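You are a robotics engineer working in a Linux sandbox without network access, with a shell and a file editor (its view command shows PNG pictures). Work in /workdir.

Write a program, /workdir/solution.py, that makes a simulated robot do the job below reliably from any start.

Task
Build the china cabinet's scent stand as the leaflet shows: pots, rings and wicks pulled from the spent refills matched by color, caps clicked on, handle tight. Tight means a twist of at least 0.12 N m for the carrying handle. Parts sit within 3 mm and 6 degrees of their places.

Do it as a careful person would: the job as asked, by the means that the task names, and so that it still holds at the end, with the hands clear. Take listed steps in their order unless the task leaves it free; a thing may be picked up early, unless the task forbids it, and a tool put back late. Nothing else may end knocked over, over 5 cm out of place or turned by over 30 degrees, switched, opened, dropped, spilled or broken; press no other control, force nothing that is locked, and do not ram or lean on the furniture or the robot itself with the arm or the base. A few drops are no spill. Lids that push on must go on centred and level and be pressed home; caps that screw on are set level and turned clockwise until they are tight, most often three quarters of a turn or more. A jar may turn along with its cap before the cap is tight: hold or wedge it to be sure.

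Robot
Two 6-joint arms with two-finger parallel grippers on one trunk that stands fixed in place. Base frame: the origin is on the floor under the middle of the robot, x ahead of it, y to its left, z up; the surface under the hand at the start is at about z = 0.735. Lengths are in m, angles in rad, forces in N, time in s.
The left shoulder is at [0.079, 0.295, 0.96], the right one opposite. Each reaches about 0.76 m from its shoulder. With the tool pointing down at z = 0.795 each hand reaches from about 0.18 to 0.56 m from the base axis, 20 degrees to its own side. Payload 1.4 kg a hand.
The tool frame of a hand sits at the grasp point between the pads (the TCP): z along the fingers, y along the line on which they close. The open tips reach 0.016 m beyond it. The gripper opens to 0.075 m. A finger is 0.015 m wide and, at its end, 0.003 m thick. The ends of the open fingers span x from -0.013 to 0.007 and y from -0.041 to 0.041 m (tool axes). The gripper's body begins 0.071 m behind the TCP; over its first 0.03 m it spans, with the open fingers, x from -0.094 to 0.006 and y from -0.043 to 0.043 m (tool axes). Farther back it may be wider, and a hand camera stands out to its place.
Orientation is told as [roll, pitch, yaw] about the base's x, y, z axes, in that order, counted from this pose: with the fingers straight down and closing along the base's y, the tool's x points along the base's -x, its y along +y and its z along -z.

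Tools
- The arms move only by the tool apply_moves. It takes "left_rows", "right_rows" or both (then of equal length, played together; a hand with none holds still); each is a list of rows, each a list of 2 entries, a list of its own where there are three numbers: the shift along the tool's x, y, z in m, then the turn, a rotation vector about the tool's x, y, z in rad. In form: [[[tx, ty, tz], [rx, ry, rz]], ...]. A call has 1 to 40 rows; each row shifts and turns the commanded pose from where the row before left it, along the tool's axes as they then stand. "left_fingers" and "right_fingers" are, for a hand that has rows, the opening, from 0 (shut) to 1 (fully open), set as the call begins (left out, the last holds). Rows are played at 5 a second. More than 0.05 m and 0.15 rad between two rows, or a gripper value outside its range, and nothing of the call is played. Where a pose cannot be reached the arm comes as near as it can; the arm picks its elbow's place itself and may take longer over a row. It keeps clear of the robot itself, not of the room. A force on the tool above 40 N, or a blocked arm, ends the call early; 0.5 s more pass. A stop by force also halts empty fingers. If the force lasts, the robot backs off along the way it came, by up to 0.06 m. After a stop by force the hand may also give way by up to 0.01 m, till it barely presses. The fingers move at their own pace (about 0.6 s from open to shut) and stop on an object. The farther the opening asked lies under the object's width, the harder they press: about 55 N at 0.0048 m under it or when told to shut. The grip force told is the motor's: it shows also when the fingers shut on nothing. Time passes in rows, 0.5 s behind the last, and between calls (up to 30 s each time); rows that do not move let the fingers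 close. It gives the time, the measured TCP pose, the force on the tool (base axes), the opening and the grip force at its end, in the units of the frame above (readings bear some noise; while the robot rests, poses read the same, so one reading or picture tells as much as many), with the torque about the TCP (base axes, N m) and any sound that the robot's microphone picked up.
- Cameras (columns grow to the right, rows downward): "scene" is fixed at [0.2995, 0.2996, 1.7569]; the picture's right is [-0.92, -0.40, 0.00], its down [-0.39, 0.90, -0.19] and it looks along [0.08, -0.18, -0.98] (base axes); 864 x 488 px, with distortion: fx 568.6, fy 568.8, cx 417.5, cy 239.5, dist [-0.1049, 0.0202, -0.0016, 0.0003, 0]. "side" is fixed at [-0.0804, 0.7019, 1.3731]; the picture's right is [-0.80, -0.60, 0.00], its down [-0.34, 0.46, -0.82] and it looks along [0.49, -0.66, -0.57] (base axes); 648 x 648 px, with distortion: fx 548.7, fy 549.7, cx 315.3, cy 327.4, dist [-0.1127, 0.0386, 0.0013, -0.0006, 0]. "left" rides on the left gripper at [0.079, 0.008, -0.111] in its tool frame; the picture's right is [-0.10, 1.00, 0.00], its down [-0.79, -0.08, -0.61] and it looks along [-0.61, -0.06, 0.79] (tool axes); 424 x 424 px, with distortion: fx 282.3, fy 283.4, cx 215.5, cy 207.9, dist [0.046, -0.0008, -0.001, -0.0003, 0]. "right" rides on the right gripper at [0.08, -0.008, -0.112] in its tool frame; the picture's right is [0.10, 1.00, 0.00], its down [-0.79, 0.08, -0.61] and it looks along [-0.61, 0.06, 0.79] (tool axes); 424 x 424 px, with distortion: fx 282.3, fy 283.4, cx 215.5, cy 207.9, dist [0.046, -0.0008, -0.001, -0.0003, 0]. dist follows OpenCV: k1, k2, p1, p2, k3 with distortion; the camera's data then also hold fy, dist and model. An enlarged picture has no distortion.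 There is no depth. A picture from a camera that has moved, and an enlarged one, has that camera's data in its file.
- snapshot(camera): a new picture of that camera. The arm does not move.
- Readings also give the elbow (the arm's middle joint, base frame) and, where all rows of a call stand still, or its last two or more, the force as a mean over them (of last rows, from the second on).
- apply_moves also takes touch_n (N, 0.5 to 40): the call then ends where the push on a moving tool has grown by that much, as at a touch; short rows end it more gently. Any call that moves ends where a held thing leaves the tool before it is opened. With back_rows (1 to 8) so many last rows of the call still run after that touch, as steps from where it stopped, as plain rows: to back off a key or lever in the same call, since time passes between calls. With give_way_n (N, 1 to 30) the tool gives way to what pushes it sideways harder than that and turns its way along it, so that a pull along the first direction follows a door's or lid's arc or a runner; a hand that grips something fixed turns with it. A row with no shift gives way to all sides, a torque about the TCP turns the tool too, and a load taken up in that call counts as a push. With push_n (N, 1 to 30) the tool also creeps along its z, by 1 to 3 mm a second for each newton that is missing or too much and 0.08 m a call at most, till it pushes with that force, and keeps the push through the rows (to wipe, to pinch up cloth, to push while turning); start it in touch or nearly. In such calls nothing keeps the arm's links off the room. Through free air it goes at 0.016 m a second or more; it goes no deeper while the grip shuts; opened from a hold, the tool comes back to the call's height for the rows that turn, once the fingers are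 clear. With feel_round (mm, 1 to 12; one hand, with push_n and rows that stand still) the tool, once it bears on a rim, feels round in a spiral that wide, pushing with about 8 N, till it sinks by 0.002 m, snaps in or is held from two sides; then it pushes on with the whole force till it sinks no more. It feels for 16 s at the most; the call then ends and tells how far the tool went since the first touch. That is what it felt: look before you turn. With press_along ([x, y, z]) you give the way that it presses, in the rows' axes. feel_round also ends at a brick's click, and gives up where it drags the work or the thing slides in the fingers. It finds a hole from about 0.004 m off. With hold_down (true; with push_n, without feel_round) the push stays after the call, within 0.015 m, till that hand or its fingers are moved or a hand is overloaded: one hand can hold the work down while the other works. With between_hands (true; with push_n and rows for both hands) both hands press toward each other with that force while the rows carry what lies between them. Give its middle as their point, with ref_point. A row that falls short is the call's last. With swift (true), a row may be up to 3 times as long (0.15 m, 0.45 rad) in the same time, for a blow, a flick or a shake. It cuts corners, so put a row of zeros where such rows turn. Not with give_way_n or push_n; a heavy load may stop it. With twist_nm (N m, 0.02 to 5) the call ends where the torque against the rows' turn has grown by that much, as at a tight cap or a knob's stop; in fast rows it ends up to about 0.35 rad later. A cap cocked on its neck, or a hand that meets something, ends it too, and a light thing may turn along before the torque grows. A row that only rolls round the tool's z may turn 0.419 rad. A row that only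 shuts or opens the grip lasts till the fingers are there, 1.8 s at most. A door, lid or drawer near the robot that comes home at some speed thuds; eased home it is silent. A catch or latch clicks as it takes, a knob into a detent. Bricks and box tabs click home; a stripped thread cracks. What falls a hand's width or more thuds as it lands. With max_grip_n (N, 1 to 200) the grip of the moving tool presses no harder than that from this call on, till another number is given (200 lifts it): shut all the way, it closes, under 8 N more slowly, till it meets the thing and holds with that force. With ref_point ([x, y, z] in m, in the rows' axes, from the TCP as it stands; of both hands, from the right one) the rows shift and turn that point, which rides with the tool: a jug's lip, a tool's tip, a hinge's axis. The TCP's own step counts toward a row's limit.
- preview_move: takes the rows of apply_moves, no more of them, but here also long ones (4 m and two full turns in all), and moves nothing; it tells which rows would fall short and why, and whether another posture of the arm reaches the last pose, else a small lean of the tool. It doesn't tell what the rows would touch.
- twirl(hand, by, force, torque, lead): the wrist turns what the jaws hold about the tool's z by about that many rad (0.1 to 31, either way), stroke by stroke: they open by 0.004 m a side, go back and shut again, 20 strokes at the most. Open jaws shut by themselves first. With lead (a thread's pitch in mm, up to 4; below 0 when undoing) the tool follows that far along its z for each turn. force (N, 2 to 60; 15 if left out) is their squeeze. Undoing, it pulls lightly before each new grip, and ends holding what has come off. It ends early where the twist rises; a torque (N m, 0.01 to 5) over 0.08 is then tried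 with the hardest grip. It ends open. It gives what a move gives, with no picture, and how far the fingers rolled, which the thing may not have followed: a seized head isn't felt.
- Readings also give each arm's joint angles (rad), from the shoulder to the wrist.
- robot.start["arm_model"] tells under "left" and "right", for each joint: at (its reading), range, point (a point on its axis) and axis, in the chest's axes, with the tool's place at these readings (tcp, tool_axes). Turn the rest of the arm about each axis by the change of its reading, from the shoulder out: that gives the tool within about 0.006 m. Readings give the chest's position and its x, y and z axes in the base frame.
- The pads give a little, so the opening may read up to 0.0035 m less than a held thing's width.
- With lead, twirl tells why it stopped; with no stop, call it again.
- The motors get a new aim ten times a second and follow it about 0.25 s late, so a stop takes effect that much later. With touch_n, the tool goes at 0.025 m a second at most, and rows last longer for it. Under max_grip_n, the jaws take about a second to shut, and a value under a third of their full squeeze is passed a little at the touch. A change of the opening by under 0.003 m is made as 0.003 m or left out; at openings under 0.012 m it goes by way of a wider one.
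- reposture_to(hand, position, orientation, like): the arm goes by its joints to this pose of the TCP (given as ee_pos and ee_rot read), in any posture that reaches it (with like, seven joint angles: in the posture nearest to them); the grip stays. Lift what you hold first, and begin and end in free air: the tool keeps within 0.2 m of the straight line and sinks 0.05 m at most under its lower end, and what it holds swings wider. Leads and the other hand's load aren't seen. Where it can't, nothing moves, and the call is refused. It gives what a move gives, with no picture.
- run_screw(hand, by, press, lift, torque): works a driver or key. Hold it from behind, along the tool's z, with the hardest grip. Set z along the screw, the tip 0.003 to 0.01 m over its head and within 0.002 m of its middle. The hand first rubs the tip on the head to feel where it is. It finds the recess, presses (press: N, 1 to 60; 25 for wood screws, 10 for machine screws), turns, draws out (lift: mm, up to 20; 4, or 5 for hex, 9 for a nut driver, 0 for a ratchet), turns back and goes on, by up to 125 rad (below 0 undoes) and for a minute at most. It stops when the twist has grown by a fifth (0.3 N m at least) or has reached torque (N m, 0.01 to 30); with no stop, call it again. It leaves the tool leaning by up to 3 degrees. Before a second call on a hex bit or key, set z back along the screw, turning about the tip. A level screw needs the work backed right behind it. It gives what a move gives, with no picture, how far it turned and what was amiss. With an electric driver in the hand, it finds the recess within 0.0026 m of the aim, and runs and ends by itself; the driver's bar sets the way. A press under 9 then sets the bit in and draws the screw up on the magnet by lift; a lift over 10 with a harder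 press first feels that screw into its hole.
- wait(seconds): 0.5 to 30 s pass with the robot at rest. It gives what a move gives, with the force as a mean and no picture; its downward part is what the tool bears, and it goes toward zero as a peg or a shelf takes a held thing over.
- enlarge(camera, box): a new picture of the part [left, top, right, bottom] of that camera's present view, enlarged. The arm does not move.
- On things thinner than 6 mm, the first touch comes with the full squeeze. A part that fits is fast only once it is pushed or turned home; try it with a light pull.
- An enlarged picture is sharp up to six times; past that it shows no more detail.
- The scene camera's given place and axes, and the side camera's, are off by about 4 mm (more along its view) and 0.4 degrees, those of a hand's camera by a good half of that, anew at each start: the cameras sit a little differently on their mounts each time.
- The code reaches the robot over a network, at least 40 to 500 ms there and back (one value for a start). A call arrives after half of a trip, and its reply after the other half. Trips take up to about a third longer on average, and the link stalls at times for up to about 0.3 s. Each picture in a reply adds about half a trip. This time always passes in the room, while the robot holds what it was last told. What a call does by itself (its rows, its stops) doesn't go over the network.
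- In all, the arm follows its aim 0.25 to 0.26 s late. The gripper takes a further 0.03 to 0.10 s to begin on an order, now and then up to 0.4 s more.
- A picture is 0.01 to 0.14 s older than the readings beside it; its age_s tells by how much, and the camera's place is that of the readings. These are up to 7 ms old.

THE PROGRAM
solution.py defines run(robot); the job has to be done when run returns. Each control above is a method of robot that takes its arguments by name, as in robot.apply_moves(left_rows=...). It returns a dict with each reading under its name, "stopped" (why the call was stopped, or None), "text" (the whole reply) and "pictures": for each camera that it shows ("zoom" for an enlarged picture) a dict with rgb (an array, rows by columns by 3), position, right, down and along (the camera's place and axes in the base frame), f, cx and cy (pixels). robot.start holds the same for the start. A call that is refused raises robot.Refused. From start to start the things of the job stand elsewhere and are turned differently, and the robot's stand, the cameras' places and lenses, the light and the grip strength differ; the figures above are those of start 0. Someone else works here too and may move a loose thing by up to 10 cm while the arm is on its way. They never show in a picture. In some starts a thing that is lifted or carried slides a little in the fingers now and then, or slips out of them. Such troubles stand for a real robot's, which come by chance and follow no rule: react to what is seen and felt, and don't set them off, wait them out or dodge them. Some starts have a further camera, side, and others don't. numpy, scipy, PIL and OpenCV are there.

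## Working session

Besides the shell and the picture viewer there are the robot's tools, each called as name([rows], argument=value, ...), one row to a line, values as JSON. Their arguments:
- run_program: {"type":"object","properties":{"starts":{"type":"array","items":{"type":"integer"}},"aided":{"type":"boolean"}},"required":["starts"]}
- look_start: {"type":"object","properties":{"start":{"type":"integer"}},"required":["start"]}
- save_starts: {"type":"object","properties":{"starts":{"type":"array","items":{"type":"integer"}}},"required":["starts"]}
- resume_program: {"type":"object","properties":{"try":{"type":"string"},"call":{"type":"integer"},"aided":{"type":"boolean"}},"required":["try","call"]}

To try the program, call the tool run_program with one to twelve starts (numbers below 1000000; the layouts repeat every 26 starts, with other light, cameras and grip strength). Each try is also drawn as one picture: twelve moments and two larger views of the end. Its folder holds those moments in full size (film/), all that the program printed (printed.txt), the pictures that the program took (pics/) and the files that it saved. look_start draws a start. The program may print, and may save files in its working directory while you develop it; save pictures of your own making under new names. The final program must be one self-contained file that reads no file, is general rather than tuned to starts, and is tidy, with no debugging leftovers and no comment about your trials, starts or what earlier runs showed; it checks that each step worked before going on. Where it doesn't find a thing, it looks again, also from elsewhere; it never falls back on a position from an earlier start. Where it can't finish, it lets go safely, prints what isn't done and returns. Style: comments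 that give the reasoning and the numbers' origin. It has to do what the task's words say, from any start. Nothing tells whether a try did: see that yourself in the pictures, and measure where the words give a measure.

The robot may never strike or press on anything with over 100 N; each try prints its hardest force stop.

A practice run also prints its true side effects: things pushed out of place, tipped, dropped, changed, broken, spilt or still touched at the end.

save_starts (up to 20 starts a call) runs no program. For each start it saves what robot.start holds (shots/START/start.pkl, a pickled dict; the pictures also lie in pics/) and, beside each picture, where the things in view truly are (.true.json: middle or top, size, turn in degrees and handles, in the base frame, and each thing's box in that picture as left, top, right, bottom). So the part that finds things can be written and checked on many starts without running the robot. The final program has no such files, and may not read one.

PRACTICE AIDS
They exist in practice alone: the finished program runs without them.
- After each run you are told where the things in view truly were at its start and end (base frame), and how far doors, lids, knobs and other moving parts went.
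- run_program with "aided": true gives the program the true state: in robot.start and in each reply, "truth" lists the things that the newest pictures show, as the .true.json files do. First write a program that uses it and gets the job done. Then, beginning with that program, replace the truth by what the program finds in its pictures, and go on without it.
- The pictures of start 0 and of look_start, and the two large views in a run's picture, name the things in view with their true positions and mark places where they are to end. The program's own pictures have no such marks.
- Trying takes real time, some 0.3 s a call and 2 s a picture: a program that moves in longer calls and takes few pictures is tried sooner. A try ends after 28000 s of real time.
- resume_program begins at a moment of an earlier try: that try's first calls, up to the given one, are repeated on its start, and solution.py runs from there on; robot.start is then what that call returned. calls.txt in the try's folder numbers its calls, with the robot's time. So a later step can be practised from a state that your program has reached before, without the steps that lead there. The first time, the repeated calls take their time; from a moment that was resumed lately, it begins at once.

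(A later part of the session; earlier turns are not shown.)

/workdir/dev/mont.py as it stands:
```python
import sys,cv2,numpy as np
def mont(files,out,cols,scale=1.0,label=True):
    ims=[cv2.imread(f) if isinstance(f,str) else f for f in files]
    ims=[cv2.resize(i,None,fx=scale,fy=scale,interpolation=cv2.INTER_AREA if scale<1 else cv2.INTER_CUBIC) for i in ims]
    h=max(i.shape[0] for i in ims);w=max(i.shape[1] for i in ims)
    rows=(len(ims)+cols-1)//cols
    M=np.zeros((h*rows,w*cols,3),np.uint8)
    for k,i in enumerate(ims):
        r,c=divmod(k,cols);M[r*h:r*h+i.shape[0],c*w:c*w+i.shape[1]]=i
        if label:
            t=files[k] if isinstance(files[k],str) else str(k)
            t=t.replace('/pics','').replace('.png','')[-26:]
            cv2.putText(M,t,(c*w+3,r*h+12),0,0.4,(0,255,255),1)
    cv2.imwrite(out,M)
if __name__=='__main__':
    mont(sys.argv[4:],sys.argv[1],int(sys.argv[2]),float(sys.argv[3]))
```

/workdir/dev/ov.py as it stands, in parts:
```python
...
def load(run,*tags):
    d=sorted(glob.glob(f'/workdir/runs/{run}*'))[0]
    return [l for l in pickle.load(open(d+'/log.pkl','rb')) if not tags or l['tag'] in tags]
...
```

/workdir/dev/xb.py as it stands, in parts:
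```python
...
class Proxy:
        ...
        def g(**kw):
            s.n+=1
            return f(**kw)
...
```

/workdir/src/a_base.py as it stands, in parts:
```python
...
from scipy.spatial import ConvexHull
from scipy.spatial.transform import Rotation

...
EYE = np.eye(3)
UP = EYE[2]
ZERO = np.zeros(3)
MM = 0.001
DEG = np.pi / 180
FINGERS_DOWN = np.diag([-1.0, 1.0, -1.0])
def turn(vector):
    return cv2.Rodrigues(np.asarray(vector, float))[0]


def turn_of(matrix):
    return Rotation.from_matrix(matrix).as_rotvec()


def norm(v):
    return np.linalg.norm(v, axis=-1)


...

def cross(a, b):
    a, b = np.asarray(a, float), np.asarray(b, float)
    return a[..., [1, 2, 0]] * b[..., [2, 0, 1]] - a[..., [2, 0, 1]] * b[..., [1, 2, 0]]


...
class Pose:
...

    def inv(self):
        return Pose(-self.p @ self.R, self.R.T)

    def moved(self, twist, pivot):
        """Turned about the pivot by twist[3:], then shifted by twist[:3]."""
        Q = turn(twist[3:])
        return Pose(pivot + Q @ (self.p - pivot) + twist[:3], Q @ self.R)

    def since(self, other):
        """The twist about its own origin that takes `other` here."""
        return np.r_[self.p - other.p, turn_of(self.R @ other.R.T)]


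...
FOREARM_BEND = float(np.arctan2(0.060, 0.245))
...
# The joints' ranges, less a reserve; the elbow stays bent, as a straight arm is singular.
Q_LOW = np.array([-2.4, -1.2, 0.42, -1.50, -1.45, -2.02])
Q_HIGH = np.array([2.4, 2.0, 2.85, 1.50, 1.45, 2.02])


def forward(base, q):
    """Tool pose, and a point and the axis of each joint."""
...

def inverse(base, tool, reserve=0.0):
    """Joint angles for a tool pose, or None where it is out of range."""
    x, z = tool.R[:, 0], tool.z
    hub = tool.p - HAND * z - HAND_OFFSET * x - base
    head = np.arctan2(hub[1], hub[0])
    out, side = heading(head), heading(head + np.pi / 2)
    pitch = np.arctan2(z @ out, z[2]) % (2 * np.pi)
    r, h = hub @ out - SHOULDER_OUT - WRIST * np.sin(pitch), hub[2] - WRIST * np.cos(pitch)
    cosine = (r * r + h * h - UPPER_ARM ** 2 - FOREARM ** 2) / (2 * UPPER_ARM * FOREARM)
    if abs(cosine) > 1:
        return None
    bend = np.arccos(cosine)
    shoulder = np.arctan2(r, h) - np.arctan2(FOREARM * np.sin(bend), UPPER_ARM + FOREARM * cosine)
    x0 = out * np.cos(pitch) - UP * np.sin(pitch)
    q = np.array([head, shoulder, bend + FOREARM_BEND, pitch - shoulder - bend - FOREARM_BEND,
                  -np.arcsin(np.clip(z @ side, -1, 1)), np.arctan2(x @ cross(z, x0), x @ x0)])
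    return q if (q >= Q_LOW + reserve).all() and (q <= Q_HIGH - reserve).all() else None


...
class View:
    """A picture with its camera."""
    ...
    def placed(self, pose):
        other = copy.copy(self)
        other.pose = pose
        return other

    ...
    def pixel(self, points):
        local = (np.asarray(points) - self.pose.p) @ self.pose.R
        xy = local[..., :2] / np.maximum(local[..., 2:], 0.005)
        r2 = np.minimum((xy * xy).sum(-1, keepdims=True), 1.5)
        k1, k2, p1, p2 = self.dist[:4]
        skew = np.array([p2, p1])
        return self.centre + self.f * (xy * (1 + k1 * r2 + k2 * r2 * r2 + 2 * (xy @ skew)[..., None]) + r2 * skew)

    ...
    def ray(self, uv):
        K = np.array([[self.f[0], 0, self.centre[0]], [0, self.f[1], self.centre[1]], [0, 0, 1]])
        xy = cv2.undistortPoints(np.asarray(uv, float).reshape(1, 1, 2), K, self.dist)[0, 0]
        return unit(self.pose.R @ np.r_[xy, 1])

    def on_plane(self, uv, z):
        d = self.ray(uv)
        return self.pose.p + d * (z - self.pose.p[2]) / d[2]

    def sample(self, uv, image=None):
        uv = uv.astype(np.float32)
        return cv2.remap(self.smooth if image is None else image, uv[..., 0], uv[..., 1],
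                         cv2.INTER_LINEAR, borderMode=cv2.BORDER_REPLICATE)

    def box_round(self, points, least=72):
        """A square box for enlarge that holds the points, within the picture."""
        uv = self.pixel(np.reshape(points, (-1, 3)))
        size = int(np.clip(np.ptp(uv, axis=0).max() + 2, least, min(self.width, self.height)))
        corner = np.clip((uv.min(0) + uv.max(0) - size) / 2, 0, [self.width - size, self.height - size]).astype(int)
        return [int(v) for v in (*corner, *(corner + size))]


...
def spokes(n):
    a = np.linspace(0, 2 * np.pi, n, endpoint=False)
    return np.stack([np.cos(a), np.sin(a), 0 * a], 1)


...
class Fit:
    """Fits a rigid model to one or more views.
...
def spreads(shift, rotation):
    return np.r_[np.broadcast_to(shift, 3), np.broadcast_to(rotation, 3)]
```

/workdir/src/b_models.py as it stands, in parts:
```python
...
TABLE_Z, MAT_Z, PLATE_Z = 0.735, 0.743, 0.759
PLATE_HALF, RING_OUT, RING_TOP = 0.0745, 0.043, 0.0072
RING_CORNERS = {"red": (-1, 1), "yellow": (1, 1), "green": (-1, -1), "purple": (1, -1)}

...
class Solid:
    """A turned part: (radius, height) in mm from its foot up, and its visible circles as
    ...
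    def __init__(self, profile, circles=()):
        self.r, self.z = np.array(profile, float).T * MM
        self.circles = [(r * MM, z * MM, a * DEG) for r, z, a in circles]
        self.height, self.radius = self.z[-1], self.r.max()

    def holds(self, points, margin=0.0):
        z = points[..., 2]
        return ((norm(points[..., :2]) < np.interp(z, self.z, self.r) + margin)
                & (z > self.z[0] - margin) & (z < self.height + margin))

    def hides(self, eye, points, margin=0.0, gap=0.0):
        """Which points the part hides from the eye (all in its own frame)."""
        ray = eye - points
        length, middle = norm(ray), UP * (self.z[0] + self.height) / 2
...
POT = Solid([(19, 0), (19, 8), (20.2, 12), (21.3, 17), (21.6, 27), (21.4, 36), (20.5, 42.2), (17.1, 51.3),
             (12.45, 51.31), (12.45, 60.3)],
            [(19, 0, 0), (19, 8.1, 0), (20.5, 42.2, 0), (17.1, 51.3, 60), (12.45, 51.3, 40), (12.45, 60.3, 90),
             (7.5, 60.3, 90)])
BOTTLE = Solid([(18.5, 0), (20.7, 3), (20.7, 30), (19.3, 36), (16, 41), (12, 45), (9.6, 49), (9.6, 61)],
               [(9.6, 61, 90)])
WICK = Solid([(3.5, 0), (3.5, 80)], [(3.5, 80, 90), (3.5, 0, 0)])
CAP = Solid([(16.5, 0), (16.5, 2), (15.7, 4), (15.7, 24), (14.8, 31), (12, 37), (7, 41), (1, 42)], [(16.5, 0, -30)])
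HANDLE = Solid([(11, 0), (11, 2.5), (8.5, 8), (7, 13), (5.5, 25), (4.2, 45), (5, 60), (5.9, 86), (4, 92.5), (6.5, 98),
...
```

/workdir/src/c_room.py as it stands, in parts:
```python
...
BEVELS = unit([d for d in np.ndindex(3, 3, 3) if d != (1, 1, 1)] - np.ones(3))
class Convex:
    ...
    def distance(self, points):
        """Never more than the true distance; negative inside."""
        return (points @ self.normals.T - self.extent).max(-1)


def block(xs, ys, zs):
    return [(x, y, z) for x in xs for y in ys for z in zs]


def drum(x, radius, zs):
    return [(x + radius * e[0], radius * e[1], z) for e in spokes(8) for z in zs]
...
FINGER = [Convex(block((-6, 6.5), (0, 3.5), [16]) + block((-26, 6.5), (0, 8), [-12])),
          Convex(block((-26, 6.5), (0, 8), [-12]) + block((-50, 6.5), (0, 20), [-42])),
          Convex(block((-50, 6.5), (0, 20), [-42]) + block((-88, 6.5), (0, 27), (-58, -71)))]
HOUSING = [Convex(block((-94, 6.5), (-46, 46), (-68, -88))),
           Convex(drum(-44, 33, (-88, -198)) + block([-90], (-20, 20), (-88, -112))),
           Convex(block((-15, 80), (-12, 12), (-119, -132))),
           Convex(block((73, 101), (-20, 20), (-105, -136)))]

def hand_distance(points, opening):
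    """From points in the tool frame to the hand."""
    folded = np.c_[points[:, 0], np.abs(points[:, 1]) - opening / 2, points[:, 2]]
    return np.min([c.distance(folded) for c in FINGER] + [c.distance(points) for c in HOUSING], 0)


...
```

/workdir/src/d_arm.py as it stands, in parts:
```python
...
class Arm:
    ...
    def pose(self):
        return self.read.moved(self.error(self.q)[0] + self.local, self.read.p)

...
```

View /workdir/pics/m1.png

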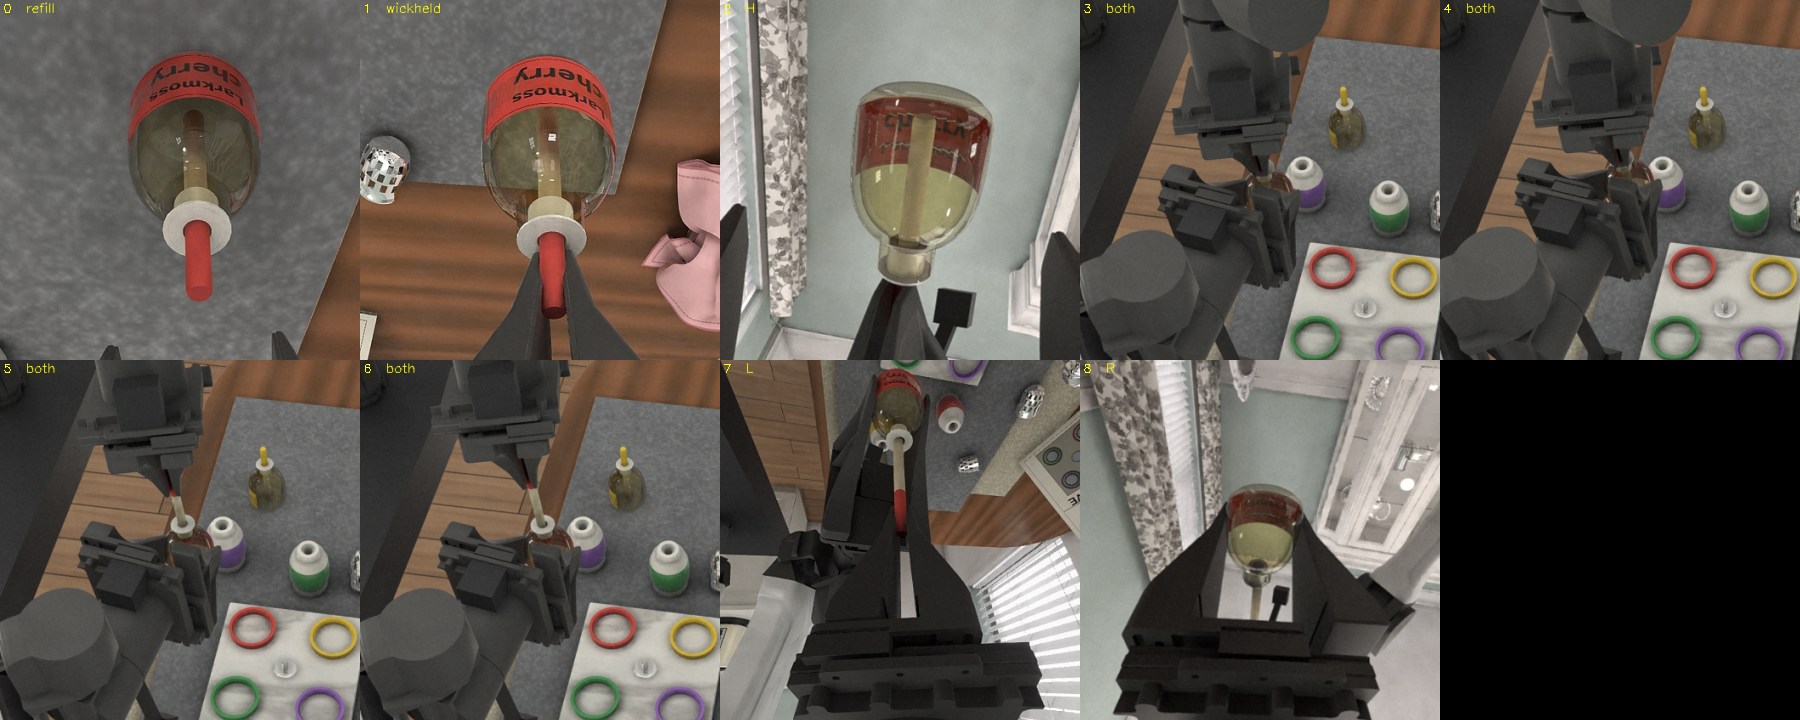

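```bash
cd /workdir
cat > dev/p6.py <<'EOF'
exec(open('/workdir/dev/ov.py').read())
import sys
L=load(sys.argv[1],'joint');X=[];Y=[]
for l in L:
    if l['qa'] is None: continue
    tool,pts,ax=forward(l['base'],l['q']);J=np.vstack([cross(ax,tool.p-pts).T,ax.T])
    qr=inverse(l['base'],Pose(*l['read']),-.5)
    X.append(l['qa']-qr);Y.append(-J.T@np.r_[l['F'],l['T']])
    print(l['name'][0],l['note'],(X[-1]*1e3).round(1),Y[-1].round(2))
X=np.array(X);Y=np.array(Y)
for j in range(6): print(j,np.polyfit(X[:,j],Y[:,j],1),np.corrcoef(X[:,j],Y[:,j])[0,1])
EOF
python3 dev/p6.py 013 | head -18; python3 -c "
import pickle;d=pickle.load(open('/workdir/shots/5/start.pkl','rb'));print(d['arm_model']['left']['range'],d['arm_model']['right']['range']);print([k for k in d])"
```

```text
l  [ -1.9   2.9 -28.9  26.2   1.3  -0.1] [-0.31 -1.27 -2.28 -1.51  0.13  0.06]
r  [ 5.6  3.7  4.1 -0.4 14.2 -1.6] [ 0.22  0.2   0.13  0.07 -0.06 -0.03]
l  [ -3.8  -4.  -26.4  24.3   4.8  -2. ] [-0.06 -1.19 -1.15 -0.35  0.09  0.02]
r  [ 5.3  4.4  4.  16.7 14.5  0.7] [ 0.25  0.05 -0.05 -0.01 -0.02 -0.03]
l  [ -2.4  -2.3 -37.7  32.9   8.7  -2.7] [-0.09 -1.23 -1.29 -0.46  0.13 -0.03]
r  [ 5.7  3.7  6.4 34.4 15.2 -8.7] [ 0.24  0.09  0.23  0.05 -0.1   0.01]
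l  [ -1.8  -8.7 -36.6  29.9  12.5  -1.6] [ 0.01 -2.2  -1.9  -0.42  0.16 -0.03]
r  [  3.2   4.    8.5  47.8  12.1 -17.6] [ 0.08  1.12  0.76  0.34 -0.01 -0.23]
l  [ -2.1  -1.8 -18.8  14.1   9.7  -2.3] [ 0.01 -1.28 -1.58 -0.85  0.12 -0.  ]
r  [  4.1   4.8   8.   12.9  10.1 -12.3] [ 0.33  0.18  0.36  0.12 -0.17  0.05]
l  [ -1.1   9.5 -19.7  15.5   9.4  -0.2] [-0.23 -0.68 -1.68 -1.45  0.17  0.08]
r  [  5.2   3.9   9.4  10.   14.2 -11.5] [ 0.54 -0.13  0.04 -0.02 -0.17  0.04]
l  [ -1.1   8.7 -19.   15.2  10.5   1.6] [ 0.38 -0.65 -1.41 -1.17 -0.07  0.13]
r  [  4.6   4.5   9.   10.5  12.6 -13.9] [0.24 0.2  0.03 0.09 0.03 0.02]
l  [ -3.7  10.  -23.1  17.3   7.6  -1. ] [-0.01 -0.59 -0.81 -0.54  0.06  0.02]
r  [  4.3   4.8   8.6   9.4  12.4 -12.3] [-0.07  0.2   0.32  0.13 -0.03  0.  ]
l  [ -3.4  11.4 -22.7  16.6   9.4  -0.5] [ 0.06 -0.63 -1.02 -0.79  0.01  0.1 ]
r  [  4.9   4.6   9.    8.7  14.  -12.1] [ 0.25  0.05  0.19  0.07 -0.06  0.07]
[[-2.58309, 3.01942], [-1.53589, 2.05949], [0.0, 0.0], [0.03491, 3.05433], [-1.53589, 1.53589], [0.03491, 3.10669], [-2.05949, 2.05949]] [[-2.58309, 3.01942], [-1.53589, 2.05949], [0.0, 0.0], [0.03491, 3.05433], [-1.53589, 1.53589], [0.03491, 3.10669], [-2.05949, 2.05949]]
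['stopped', 'text', 't', 'left_ee_pos', 'left_ee_rot', 'left_wrist_force', 'left_ft_torque', 'left_width', 'left_gripper_force', 'left_joint angles', 'left_elbow', 'right_ee_pos', 'right_ee_rot', 'right_wrist_force', 'right_ft_torque', 'right_width', 'right_gripper_force', 'right_joint angles', 'right_elbow', 'chest position', 'chest axes', 'pictures', 'arm_model']
```

```bash
cd /workdir && ls runs/011_start5/film; sed -n 26,44p runs/011_start5/calls.txt | tr '\n' ';'; python3 - <<'EOF'
exec(open('/workdir/dev/ov.py').read())
l=load('011','pot')[0]
f=sorted(glob.glob('/workdir/runs/011_start5/film/*'))
ims=[cv2.resize(l['rgb'][...,::-1],(300,300))]+[cv2.resize(cv2.imread(x),None,fx=.45,fy=.45) for x in f[6:9]]
print([cv2.imread(x).shape for x in f[:1]])
mont(ims,'/workdir/pics/m1.png',4,1)
EOF
```

```text
00_0s.png
01_16s.png
02_32s.png
03_46s.png
04_64s.png
05_79s.png
06_85s.png
07_99s.png
08_112s.png
09_127s.png
10_142s.png
11_150s.png
26 83.2 s apply_moves;27 83.5 s snapshot;28 85.0 s wait;29 90.8 s apply_moves;30 92.2 s apply_moves;31 92.5 s enlarge;32 94.1 s apply_moves;33 95.1 s apply_moves;34 98.8 s apply_moves;35 100.6 s apply_moves;36 103.6 s apply_moves;37 105.5 s apply_moves;38 106.5 s apply_moves;39 107.5 s apply_moves;40 108.6 s apply_moves;41 109.6 s apply_moves;42 110.6 s apply_moves;43 111.6 s apply_moves;44 112.6 s apply_moves;[(400, 640, 3)]
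```

View /workdir/pics/m1.png

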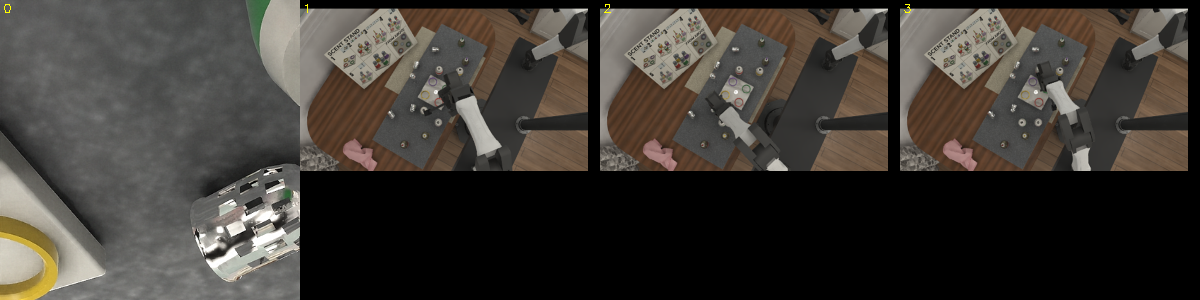

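```bash
cd /workdir && cat > dev/p7.py <<'EOF'
exec(open('/workdir/dev/ov.py').read())
def start(s): return pickle.load(open(f'/workdir/shots/{s}/start.pkl','rb'))
def tri(views,uvs):
    A=np.zeros((3,3));b=np.zeros(3)
    for v,u in zip(views,uvs):
        d=v.ray(u);M=EYE-np.outer(d,d);A+=M;b+=M@v.pose.p
    return np.linalg.solve(A,b)
d=start(0);V=[View(d['pictures'][k]) for k in('scene','side')]
print('deck',tri(V,[(463,460),(289,540)]))
print('leaf TL',tri(V,[(40,214),(0,220)]),'BL',tri(V,[(196,281),(81,377)]),'BR',V[0].on_plane((300,84),.737),V[0].on_plane((196,281),.737))
def ortho(v,z=0.745,k=2.5):
    X,Y=np.meshgrid(np.arange(1.1,0.1,-k*MM),np.arange(.65,-.55,-k*MM),indexing='ij')
    return v.sample(v.pixel(np.stack([X,Y,z+0*X],-1)),v.rgb[...,::-1].copy())
mont([ortho(View(start(s)['pictures']['scene']),k=4) for s in range(26)],'/workdir/pics/m1.png',7,0.9)
EOF
python3 dev/p7.py
```

```text
deck [0.163  0.4287 0.8233]
leaf TL [0.8666 0.3444 1.0031] BL [0.7236 0.3496 0.7274] BR [ 0.712  -0.0755  0.737 ] [0.7201 0.3497 0.737 ]
```

View /workdir/pics/m1.png

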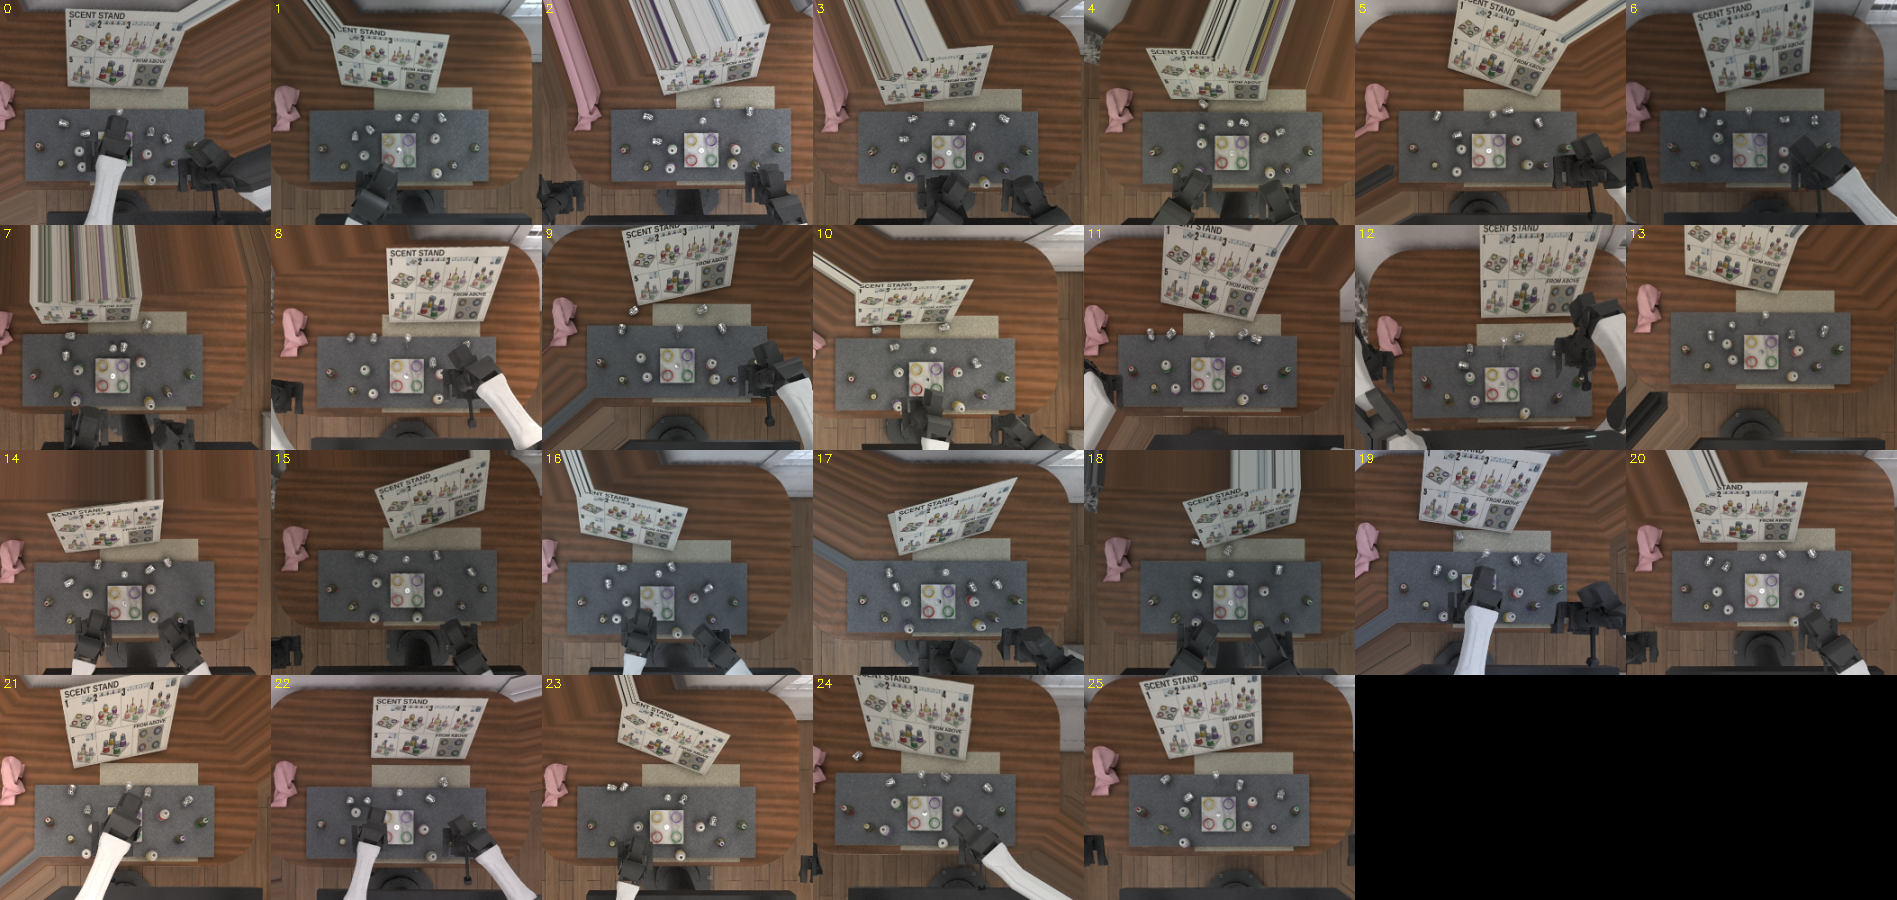

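```bash
cd /workdir && python3 - <<'EOF'
s=open('src/b_models.py').read()
s=s.replace('''        self.height, self.radius = self.z[-1], self.r.max()
''','''        self.height, self.radius = self.z[-1], self.r.max()
        # Points on its skin, about 5 mm apart, for when it is an obstacle.
        levels = np.linspace(0, self.height, int(self.height / 0.005) + 2)
        rings = [*zip(np.interp(levels, self.z, self.r), levels), (self.r[0] / 2, 0), (self.r[-1] / 2, self.height)]
        self.skin = np.vstack([r * spokes(int(r * 1200) + 3) + z * UP for r, z in rings])

    def distance(self, points):
        z = points[:, 2]
        return np.hypot(np.maximum(norm(points[:, :2]) - np.interp(z, self.z, self.r), 0), z - np.clip(z, 0, self.height))
''')
s=s.replace('''BOTTLE = Solid([(18.5, 0), (20.7, 3), (20.7, 30), (19.3, 36), (16, 41), (12, 45), (9.6, 49), (9.6, 61)],
               [(9.6, 61, 90)])
''','''FLASK = [(18.5, 0), (20.7, 3), (20.7, 30), (19.3, 36), (16, 41), (12, 45), (9.6, 49), (9.6, 61)]
BOTTLE = Solid(FLASK, [(9.6, 61, 90)])
REFILL = Solid(FLASK + [(3.5, 61.01), (3.5, 85)], [(9.6, 61, 90), (3.5, 85, 90)])
''')
open('src/b_models.py','w').write(s)

s=open('src/c_room.py').read()
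s=s[:s.index('def hand_distance')]
s=s.replace('''        return (points @ self.normals.T - self.extent).max(-1)
''','''        return (points @ self.normals.T - self.extent).max(-1)

    def hides(self, eye, points, margin):
        """Which lines from the eye to the points pass through it."""
        slope, room = (points - eye) @ self.normals.T + 1e-12, self.extent + margin - self.normals @ eye
        cut = room / slope
        return np.where(slope < 0, cut, 0).max(1) < np.minimum(np.where(slope > 0, cut, 1).min(1), 1)
''')
s+='''FINGER_CORNERS = np.unique(np.vstack([c.corners for c in FINGER]), axis=0)
HOUSING_CORNERS = np.vstack([c.corners for c in HOUSING])
LINK_RADIUS = 0.042
DECK = Convex(block((-150, 165), (-435, 435), (700, 828)))  # the robot's own, triangulated in two cameras


def whole_hand(finger, housing, opening):
    finger = finger + [0, opening / 2, 0]
    return np.vstack([finger, finger * [1, -1, 1], housing])


def link_points(base, q):
    """Points along the upper arm, the forearm, the wrist and the wrist's motor."""
    _, points, axes = forward(base, q)
    knots = np.vstack([points[1:5], points[4] - 0.065 * axes[4]])
    return np.vstack([np.linspace(a, b, n) for a, b, n in zip(knots, knots[1:], (8, 8, 3, 3))])


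class Thing:
    """A part; its frame has its origin at the foot and z along its axis."""

    def __init__(self, solid, pose, colour=None):
        self.solid, self.pose, self.colour = solid, pose, colour

    @property
    def middle(self):
        return self.pose(UP * self.solid.height / 2)

    @property
    def upright(self):
        return self.pose.z[2] > 0.9


class Room:
    def __init__(self):
        self.stand = self.mat = self.leaflet = None
        self.loose, self.built = [], []  # things on the table, and on the stand

    @property
    def things(self):
        return self.loose + self.built

    def ring(self, colour):
        return self.stand @ Pose(np.r_[RING_CORNERS[colour], 0] * RING_OUT)

    def ground(self, points, margin=0.0):
        """Height of the table, the mat or the rings under the points."""
        def over(pose, half):
            return (np.abs(pose.inv()(points)[..., :2]) < half + margin).all(-1)

        return np.where(over(self.stand, PLATE_HALF), PLATE_Z + RING_TOP,
                        np.where(over(self.mat, MAT_HALF), MAT_Z, TABLE_Z))


class Space:
    """What one arm has to keep clear of."""

    FAR = 0.03  # gaps are not told apart beyond this

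    def __init__(self, room, arm, without=(), other=True):
        self.room, self.arm = room, arm
        cloud = [t.pose(t.solid.skin) for t in room.things if t not in without]
        cloud += [room.stand(STUD.skin)] + ([room.leaflet(LEAFLET_SKIN)] if room.leaflet else [])
        self.cloud = np.vstack(cloud + ([arm.other.skin()] if other else []))

    def gap(self, q, tool, opening, load=None):
        """The least distance from the arm, and from a load (solid, pose in the tool), to anything."""
        local = tool.inv()(self.cloud)
        near = local[(np.abs(local - [0, 0, -0.09]) < [0.135, opening / 2 + 0.075, 0.135]).all(1)]
        folded = np.c_[near[:, 0], np.abs(near[:, 1]) - opening / 2, near[:, 2]]
        corners = tool(whole_hand(FINGER_CORNERS, HOUSING_CORNERS, opening))
        links = link_points(self.arm.base, q)[5:]
        high = self.cloud[self.cloud[:, 2] > links[:, 2].min() - LINK_RADIUS - self.FAR]
        gaps = [c.distance(folded) for c in FINGER] + [c.distance(near) for c in HOUSING]
        gaps += [corners[:, 2] - self.room.ground(corners, 0.005), DECK.distance(corners),
                 cdist(links, high) - LINK_RADIUS, links[:, 2] - PLATE_Z - LINK_RADIUS]
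        if load:
            solid, held = load
            skin = (tool @ held)(solid.skin[::3])
            gaps += [solid.distance(held.inv()(local)), skin[:, 2] - self.room.ground(skin, 0.005), DECK.distance(skin)]
        return min(g.min(initial=self.FAR) for g in gaps)

    def route(self, start, goal, opening, load):
        """A clear way between two postures, as joint angles close together: the straight one,
        else one that swings up or in at either end. None if there is none."""
        def gap(q):
            return self.gap(q, self.arm.true_at(q), opening, load)

        ends = [min(gap(q) - MM, 0.02) for q in (start, goal)]
        chance = np.random.default_rng(0)
        for trial in range(150):
            size = min(0.12 * trial, 0.45)
            detour = size * (np.array([0, -0.9, 0.3, 0.2, 0, 0])
                             + chance.normal(size=(2, 6)) * min(trial / 12, 1) * [0.5, 0.5, 0.8, 0.8, 0.4, 0.4])
            knots = np.clip([start, start + detour[0], goal + detour[1], goal], Q_LOW, Q_HIGH)
            knots[0] = start
            for _ in range(2):  # cut the corners, as the arm will
                inner = np.stack([0.8 * knots[:-1] + 0.2 * knots[1:], 0.2 * knots[:-1] + 0.8 * knots[1:]], 1)
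                knots = np.vstack([start, inner.reshape(-1, 6), goal])
            travelled = np.r_[0, np.cumsum(np.abs(np.diff(knots, axis=0)) @ JOINT_SWEEP + 1e-9)]
            at = np.linspace(0, travelled[-1], int(travelled[-1] / 0.02) + 2)
            way = np.stack([np.interp(at, travelled, column) for column in knots.T], 1)
            # The gap asked for grows from what the ends have to 2 cm.
            wanted = np.minimum(np.minimum(ends[0] + 0.12 * at, ends[1] + 0.12 * at[::-1]), 0.02 if trial < 80 else 0.01)
            if all(gap(way[i]) >= wanted[i] for i in chance.permutation(len(way))):
                return way
        return None
'''
open('src/c_room.py','w').write(s)

s=open('src/a_base.py').read()
s=s.replace("from scipy.spatial.transform","from scipy.spatial.distance import cdist\nfrom scipy.spatial.transform")
s=s.replace('''def inverse(base, tool, reserve=0.0):
    """Joint angles for a tool pose, or None where it is out of range."""''','''def inverse(base, tool):
    """Joint angles for a tool pose, whatever their ranges; None if it is too far."""''')
s=s.replace('''    q = np.array([head, shoulder, bend + FOREARM_BEND, pitch - shoulder - bend - FOREARM_BEND,
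                  -np.arcsin(np.clip(z @ side, -1, 1)), np.arctan2(x @ cross(z, x0), x @ x0)])
    return q if (q >= Q_LOW + reserve).all() and (q <= Q_HIGH - reserve).all() else None
''','''    return np.array([head, shoulder, bend + FOREARM_BEND, pitch - shoulder - bend - FOREARM_BEND,
                     -np.arcsin(np.clip(z @ side, -1, 1)), np.arctan2(x @ cross(z, x0), x @ x0)])


def jacobian(base, q):
    tool, points, axes = forward(base, q)
    return np.vstack([cross(axes, tool.p - points).T, axes.T])


def awkwardness(q):
    """A posture's cost: near the joints' ends, or with the wrist twisted."""
    slack = np.minimum(q - Q_LOW, Q_HIGH - q)
    return 10 * (np.maximum(0.35 - slack, 0) ** 2).sum() + 0.12 * q[4] ** 2 + 0.08 * q[5] ** 2
''')
s=s.replace('''Q_LOW = np.array([-2.4, -1.2, 0.42, -1.50, -1.45, -2.02])
Q_HIGH = np.array([2.4, 2.0, 2.85, 1.50, 1.45, 2.02])
''','''Q_LOW = np.array([-2.4, -1.2, 0.42, -1.47, -1.45, -2.0])
Q_HIGH = np.array([2.4, 2.0, 2.85, 1.47, 1.45, 2.0])
JOINT_SWEEP = np.array([0.5, 0.55, 0.4, 0.26, 0.18, 0.14])  # m that the hand may move per rad
''')
s=s.replace('''def cross(a, b):
    a, b = np.asarray(a, float), np.asarray(b, float)
    return a[..., [1, 2, 0]] * b[..., [2, 0, 1]] - a[..., [2, 0, 1]] * b[..., [1, 2, 0]]
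''','''def cross(a, b):
    a, b = np.asarray(a, float), np.asarray(b, float)
    return a.take((1, 2, 0), -1) * b.take((2, 0, 1), -1) - a.take((2, 0, 1), -1) * b.take((1, 2, 0), -1)
''')
s=s.replace('''    def inv(self):''','''    def back(self, distance):
        return Pose(self.p - distance * self.z, self.R)

    def spun(self, angle):
        return Pose(self.p, self.R @ turn(UP * angle))

    def inv(self):''')
open('src/a_base.py','w').write(s)
s=open('src/b_models.py').read()
s=s.replace('''RING_CORNERS = {''','''MAT_HALF = np.array([0.16, 0.40])
# The leaflet: origin mid-way along its lower edge, leaning back along x.
LEAFLET_HALF, LEAFLET_RISE = 0.2125, np.array([0.140, 0, 0.268])
LEAFLET_SKIN = np.array([share * LEAFLET_RISE + [0, y, 0] for share in np.linspace(0, 1, 31) ** 1.3
                         for y in np.linspace(-LEAFLET_HALF, LEAFLET_HALF, 43)])
RING_CORNERS = {''')
s=s.replace('''CAP = Solid(''','''STUD = Solid([(11.5, 0), (11.5, 2), (2.5, 2.01), (2.5, 15)])
CAP = Solid(''')
open('src/b_models.py','w').write(s)
EOF
cat > src/d_arm.py <<'EOF'
# ------------------------------------------------------------------- the arms

FULL_OPENING = 0.075
# What the readings miss, as 16 numbers: six joint offsets, the sag of four joints (rad per
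# N m of their load), a shift of the whole arm, and a turn of the camera on its mount.
ERROR_MEAN = np.r_[np.zeros(6), 0.0005, 0.003, 0.002, 0.0005, np.zeros(6)]
ERROR_SPREAD = np.r_[np.array([1, 1, 1.2, 2.5, 2.5, 3]) * DEG, 0.0007, 0.0012, 0.002, 0.0015,
                     [8 * MM] * 3, [0.25 * DEG] * 3]
UNEXPLAINED = np.diag(spreads(0.7 * MM, 0.15 * DEG) ** 2)  # what that model leaves over
LINK_WEIGHTS = np.array([15, 10, 5, 4, 7.0])  # N; rough ones do, the sag figures take up their scale
STIFFNESS = np.array([80, 80, 80, 10, 10, 10.0])


class Trouble(Exception):
    """A step did not go as planned."""


class Arm:
    """One arm: its readings, where it truly is, and its moves. Poses are true ones unless
    they are called `read` or `aim` (the commanded pose)."""

    def __init__(self, robot, name):
        self.robot, self.name, self.other = robot, name, None
        self.side = 1 if name == "left" else -1
        self.base = np.array(robot.start["arm_model"][name]["point"][0]) * [1, 1, 0] + robot.start["chest position"]
        self.errors, self.covariance = ERROR_MEAN.copy(), np.diag(ERROR_SPREAD ** 2)
        self.local = np.zeros(6)  # what the last picture showed beyond those errors
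        self.thing = self.held = None  # what it holds, and that thing's pose in the tool
        self.take(robot.start)
        self.aim, self.adrift = self.read, False
        self.wide = View(robot.start["pictures"][name])
        self.mount = self.read.inv() @ self.wide.pose

    def take(self, reply):
        name, sign = self.name, -self.side
        self.read = Pose(reply[name + "_ee_pos"],
                         Rotation.from_euler("xyz", reply[name + "_ee_rot"]).as_matrix() @ FINGERS_DOWN)
        j = reply[name + "_joint angles"]
        self.q = np.array([sign * j[0], j[1], j[3], j[4], sign * (j[5] - np.pi / 2), sign * j[6]])
        self.force = np.array(reply[name + "_wrist_force"])
        self.torque = np.array(reply[name + "_ft_torque"])
        self.width, self.reply = reply[name + "_width"], reply

    def call(self, control, **arguments):
        try:
            reply = getattr(self.robot, control)(**arguments)
        except self.robot.Refused as refusal:
            raise Trouble(f"{control} was refused: {refusal}")
        self.take(reply)
        self.other.take(reply)
        return reply

    # ---- where the hand truly is

    def loads(self, q):
        """The torque of the arm's weight on each joint."""
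        tool, points, axes = forward(self.base, q)
        centres = np.vstack([(points[1:4] + points[2:5]) / 2, points[4], points[4] + 0.07 * tool.z])
        beyond = np.triu(np.ones((4, 5))) * LINK_WEIGHTS
        moments = beyond @ centres - beyond.sum(1)[:, None] * points[1:5]
        return (cross(moments, -UP) * axes[1:5]).sum(1)

    def joint_errors(self, q):
        return self.errors[:6] + np.r_[0, self.errors[6:10] * self.loads(q), 0]

    def true_at(self, q):
        return forward(self.base + self.errors[10:13], q + self.joint_errors(q))[0]

    @property
    def modelled(self):
        return self.read.moved(self.true_at(self.q).since(forward(self.base, self.q)[0]), self.read.p)

    @property
    def pose(self):
        pose = self.modelled
        return pose.moved(self.local, pose.p)

    @property
    def camera(self):
        """The camera in the tool frame."""
        return Pose(R=turn(self.errors[13:])) @ self.mount

    @property
    def load(self):
        return self.thing and (self.thing.solid, self.held)

    def joints_for(self, target, reserve=0.0):
        """Joint readings at which the hand truly is at the target, or None."""
        q = inverse(self.base + self.errors[10:13], target)
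        if q is None or (q < Q_LOW - 0.2).any() or (q > Q_HIGH + 0.2).any():
            return None
        q = q - self.joint_errors(q)
        return q if (q >= Q_LOW + reserve).all() and (q <= Q_HIGH - reserve).all() else None

    def skin(self, tool=None, opening=None):
        """Points on the arm and its load, as it stands or with the tool elsewhere."""
        q, tool = (self.q, self.pose) if tool is None else (self.joints_for(tool), tool)
        hand = whole_hand(*(np.vstack([c.skin for c in part]) for part in (FINGER, HOUSING)), opening or self.width)
        links = (link_points(self.base, q)[:, None] + LINK_RADIUS * BEVELS).reshape(-1, 3)
        return np.vstack([tool(hand), links] + ([(tool @ self.held)(self.thing.solid.skin)] if self.thing else []))

    def look(self, points=None, least=72):
        """A picture of the hand's camera, enlarged round the points if there are any."""
        pose = self.pose @ self.camera
        if points is None:
            return View(self.robot.snapshot(camera=self.name)["pictures"][self.name], pose)
        box = self.wide.placed(pose).box_round(points, least)
        return View(self.robot.enlarge(camera=self.name, box=box)["pictures"]["zoom"], pose)

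    def hides(self, view, points, margin=MM):
        """Which points this hand hides in a view."""
        to_tool = self.pose.inv()
        eye, points = to_tool(view.pose.p), to_tool(points)
        hidden = [c.hides(eye, points, margin) for c in HOUSING[:2]]
        for side in (-1, 1):
            mirror, pad = np.array([1, side, 1]), np.array([0, self.width / 2, 0])
            hidden += [c.hides(eye * mirror - pad, points * mirror - pad, margin) for c in FINGER]
        return np.any(hidden, 0)

    def find_fingers(self, views):
        """Corrects the camera's place on the hand. In the mean of several pictures the room
        blurs away and the open fingers stay sharp."""
        mean = self.wide.placed(self.mount)
        mean.smooth = np.mean([v.smooth for v in views], 0)
        fit = Fit(mean, finger_edges, Pose(), spreads(6 * MM, 0.23 * DEG), (12, 8, 5, 3, 2))
        if fit.share > 0.6:
            self.mount = self.mount + -fit.twist[:3]
        return fit.share > 0.6

    def locate(self, view, model, pose, shown=None, start=None):
        """Finds the hand from a picture of a model whose pose is known, learns from that,
        and returns the view with its camera put right (None if the model wasn't seen)."""
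        tool, joints = self.modelled, jacobian(self.base, self.q)
        J = np.hstack([joints, joints[:, 1:5] * self.loads(self.q), np.eye(6)[:, :3], np.vstack([0 * EYE, tool.R])])
        view = view.placed(tool @ self.camera)
        prior = J @ self.covariance @ J.T + UNEXPLAINED
        blur = np.sqrt(np.trace(prior[3:, 3:])) * view.f[0]
        reaches = (12, 8, 5, 3, 2, 2) if blur > 4 else (6, 4, 3, 2)
        fit = Fit(view, model, pose, prior, reaches, tool.p, shown, start and start(view, tool.p))
        if fit.hits < 30 or fit.share < 0.4:
            return None
        # The model seeming to move one way is the hand having moved the other way.
        true = pose @ fit.pose.inv() @ tool
        gain = self.covariance @ J.T @ np.linalg.inv(prior)
        self.errors = self.errors + gain @ true.since(tool)
        self.covariance = self.covariance - gain @ (prior - fit.covariance) @ gain.T
        camera = true @ tool.inv() @ view.pose
        self.local = (camera @ self.camera.inv()).since(self.modelled)
        return view.placed(camera)

    # ---- moves

    def play(self, aims, opening=None, **options):
        """Plays commanded poses as rows; returns the last reply's text."""
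        if opening is not None:
            options[self.name + "_fingers"] = float(np.clip(opening / FULL_OPENING, 0, 1))
        for first in range(0, len(aims), 40):
            poses = [self.aim] + aims[first:first + 40]
            steps = [a.inv() @ b for a, b in zip(poses, poses[1:])]
            rows = [[step.p.tolist(), turn_of(step.R).tolist()] for step in steps]
            reply = self.call("apply_moves", **{self.name + "_rows": rows}, **options)
            self.aim = poses[-1]
            if reply["stopped"] or "out of reach" in reply["text"]:
                self.aim, self.adrift = self.read, True
                raise Trouble(f"the {self.name} arm stopped: {reply['stopped'] or 'out of reach'}")
        return reply["text"]

    def line(self, aim, step=0.02):
        """Commanded poses from the present one straight to `aim`, eased at both ends."""
        twist = aim.since(self.aim)
        n = int(np.ceil(max(norm(twist[:3]) / step, norm(twist[3:]) / min(8 * step, 0.09), 1e-6)))
        shares = (1 - np.cos(np.pi * np.arange(1, n + 1) / n)) / 2
        return [self.aim.moved(twist * s, self.aim.p) for s in shares]

    def follow(self, way, pace=1.0):
        """Runs along joint angles at up to 0.2 m/s and 0.65 rad/s."""
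        poses = [forward(self.base, q)[0] for q in way]
        steps = np.array([b.since(a) for a, b in zip(poses, poses[1:])])
        rows = np.r_[0, np.cumsum(np.maximum(norm(steps[:, :3]) / 0.04, norm(steps[:, 3:]) / 0.13) / pace + 1e-9)]
        n = int(rows[-1]) + 4
        speeds = np.minimum(np.minimum(np.arange(n) + 1, n - np.arange(n)), 4.0)
        at = np.cumsum(speeds) / speeds.sum() * rows[-1]
        way = np.stack([np.interp(at, rows, column) for column in np.transpose(way)], 1)
        # The command stands a little off the readings; that offset fades along the way.
        offset = self.aim.since(poses[0])
        aims = [forward(self.base, q)[0] for q in way]
        self.play([aim.moved(offset * (1 - (i + 1) / n), aim.p) for i, aim in enumerate(aims)])
        self.local = np.zeros(6)

    def go(self, target, step=0.02, **options):
        return self.play(self.line(self.aim.moved(target.since(self.pose), self.aim.p), step), **options)

    def shift(self, vector, step=0.02, **options):
        return self.play(self.line(self.aim + vector, step), **options)

    def settle(self, target, within=0.6 * MM, point=ZERO, tries=6):
        """In free air: nudges the command until a point of the tool is at its target.
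        Friction leaves about 1 mm after each move, so this may take a few."""
        for _ in range(tries):
            now = self.pose
            miss, twist = target(point) - now(point), target.since(now)[3:]
            if norm(miss * [1, 1, 0.4]) < within and norm(twist) < 0.8 * DEG:
                break
            self.play(self.line(self.aim.moved(np.r_[0.75 * miss, 0.7 * twist], self.aim(point)), 0.004))

    def grip(self, opening, **options):
        return self.play([self.aim], opening, **options)

    def straining(self, rest, force, point):
        """The command under which the soft joints, kept at `rest`, push a point of the tool
        with just this force. Merely aiming deeper would also push sideways and twist."""
        torques = jacobian(self.base, self.q).T @ np.r_[force, cross(self.read.R @ point, force)]
        strained = forward(self.base, self.q + torques / STIFFNESS)[0]
        return rest.moved(strained.since(forward(self.base, self.q)[0]), rest.p)


EOF
python3 - <<'EOF'
exec(open('/workdir/dev/ov.py').read())
import time
class Rb: start=pickle.load(open('/workdir/shots/5/start.pkl','rb'))
a=Arm(Rb,'left');T=a.pose
t=time.time()
for i in range(1000): a.joints_for(T)
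print(time.time()-t,a.joints_for(T),a.q,a.loads(a.q),len(a.skin()),len(POT.skin))
EOF
```

```text
0.1137385368347168 [ 0.5588  0.0885  1.782   1.2639 -0.0119  0.5548] [ 0.559   0.089   1.782   1.264  -0.0122  0.555 ] [6.0834 5.2973 0.0098 0.006 ] 2032 376
```

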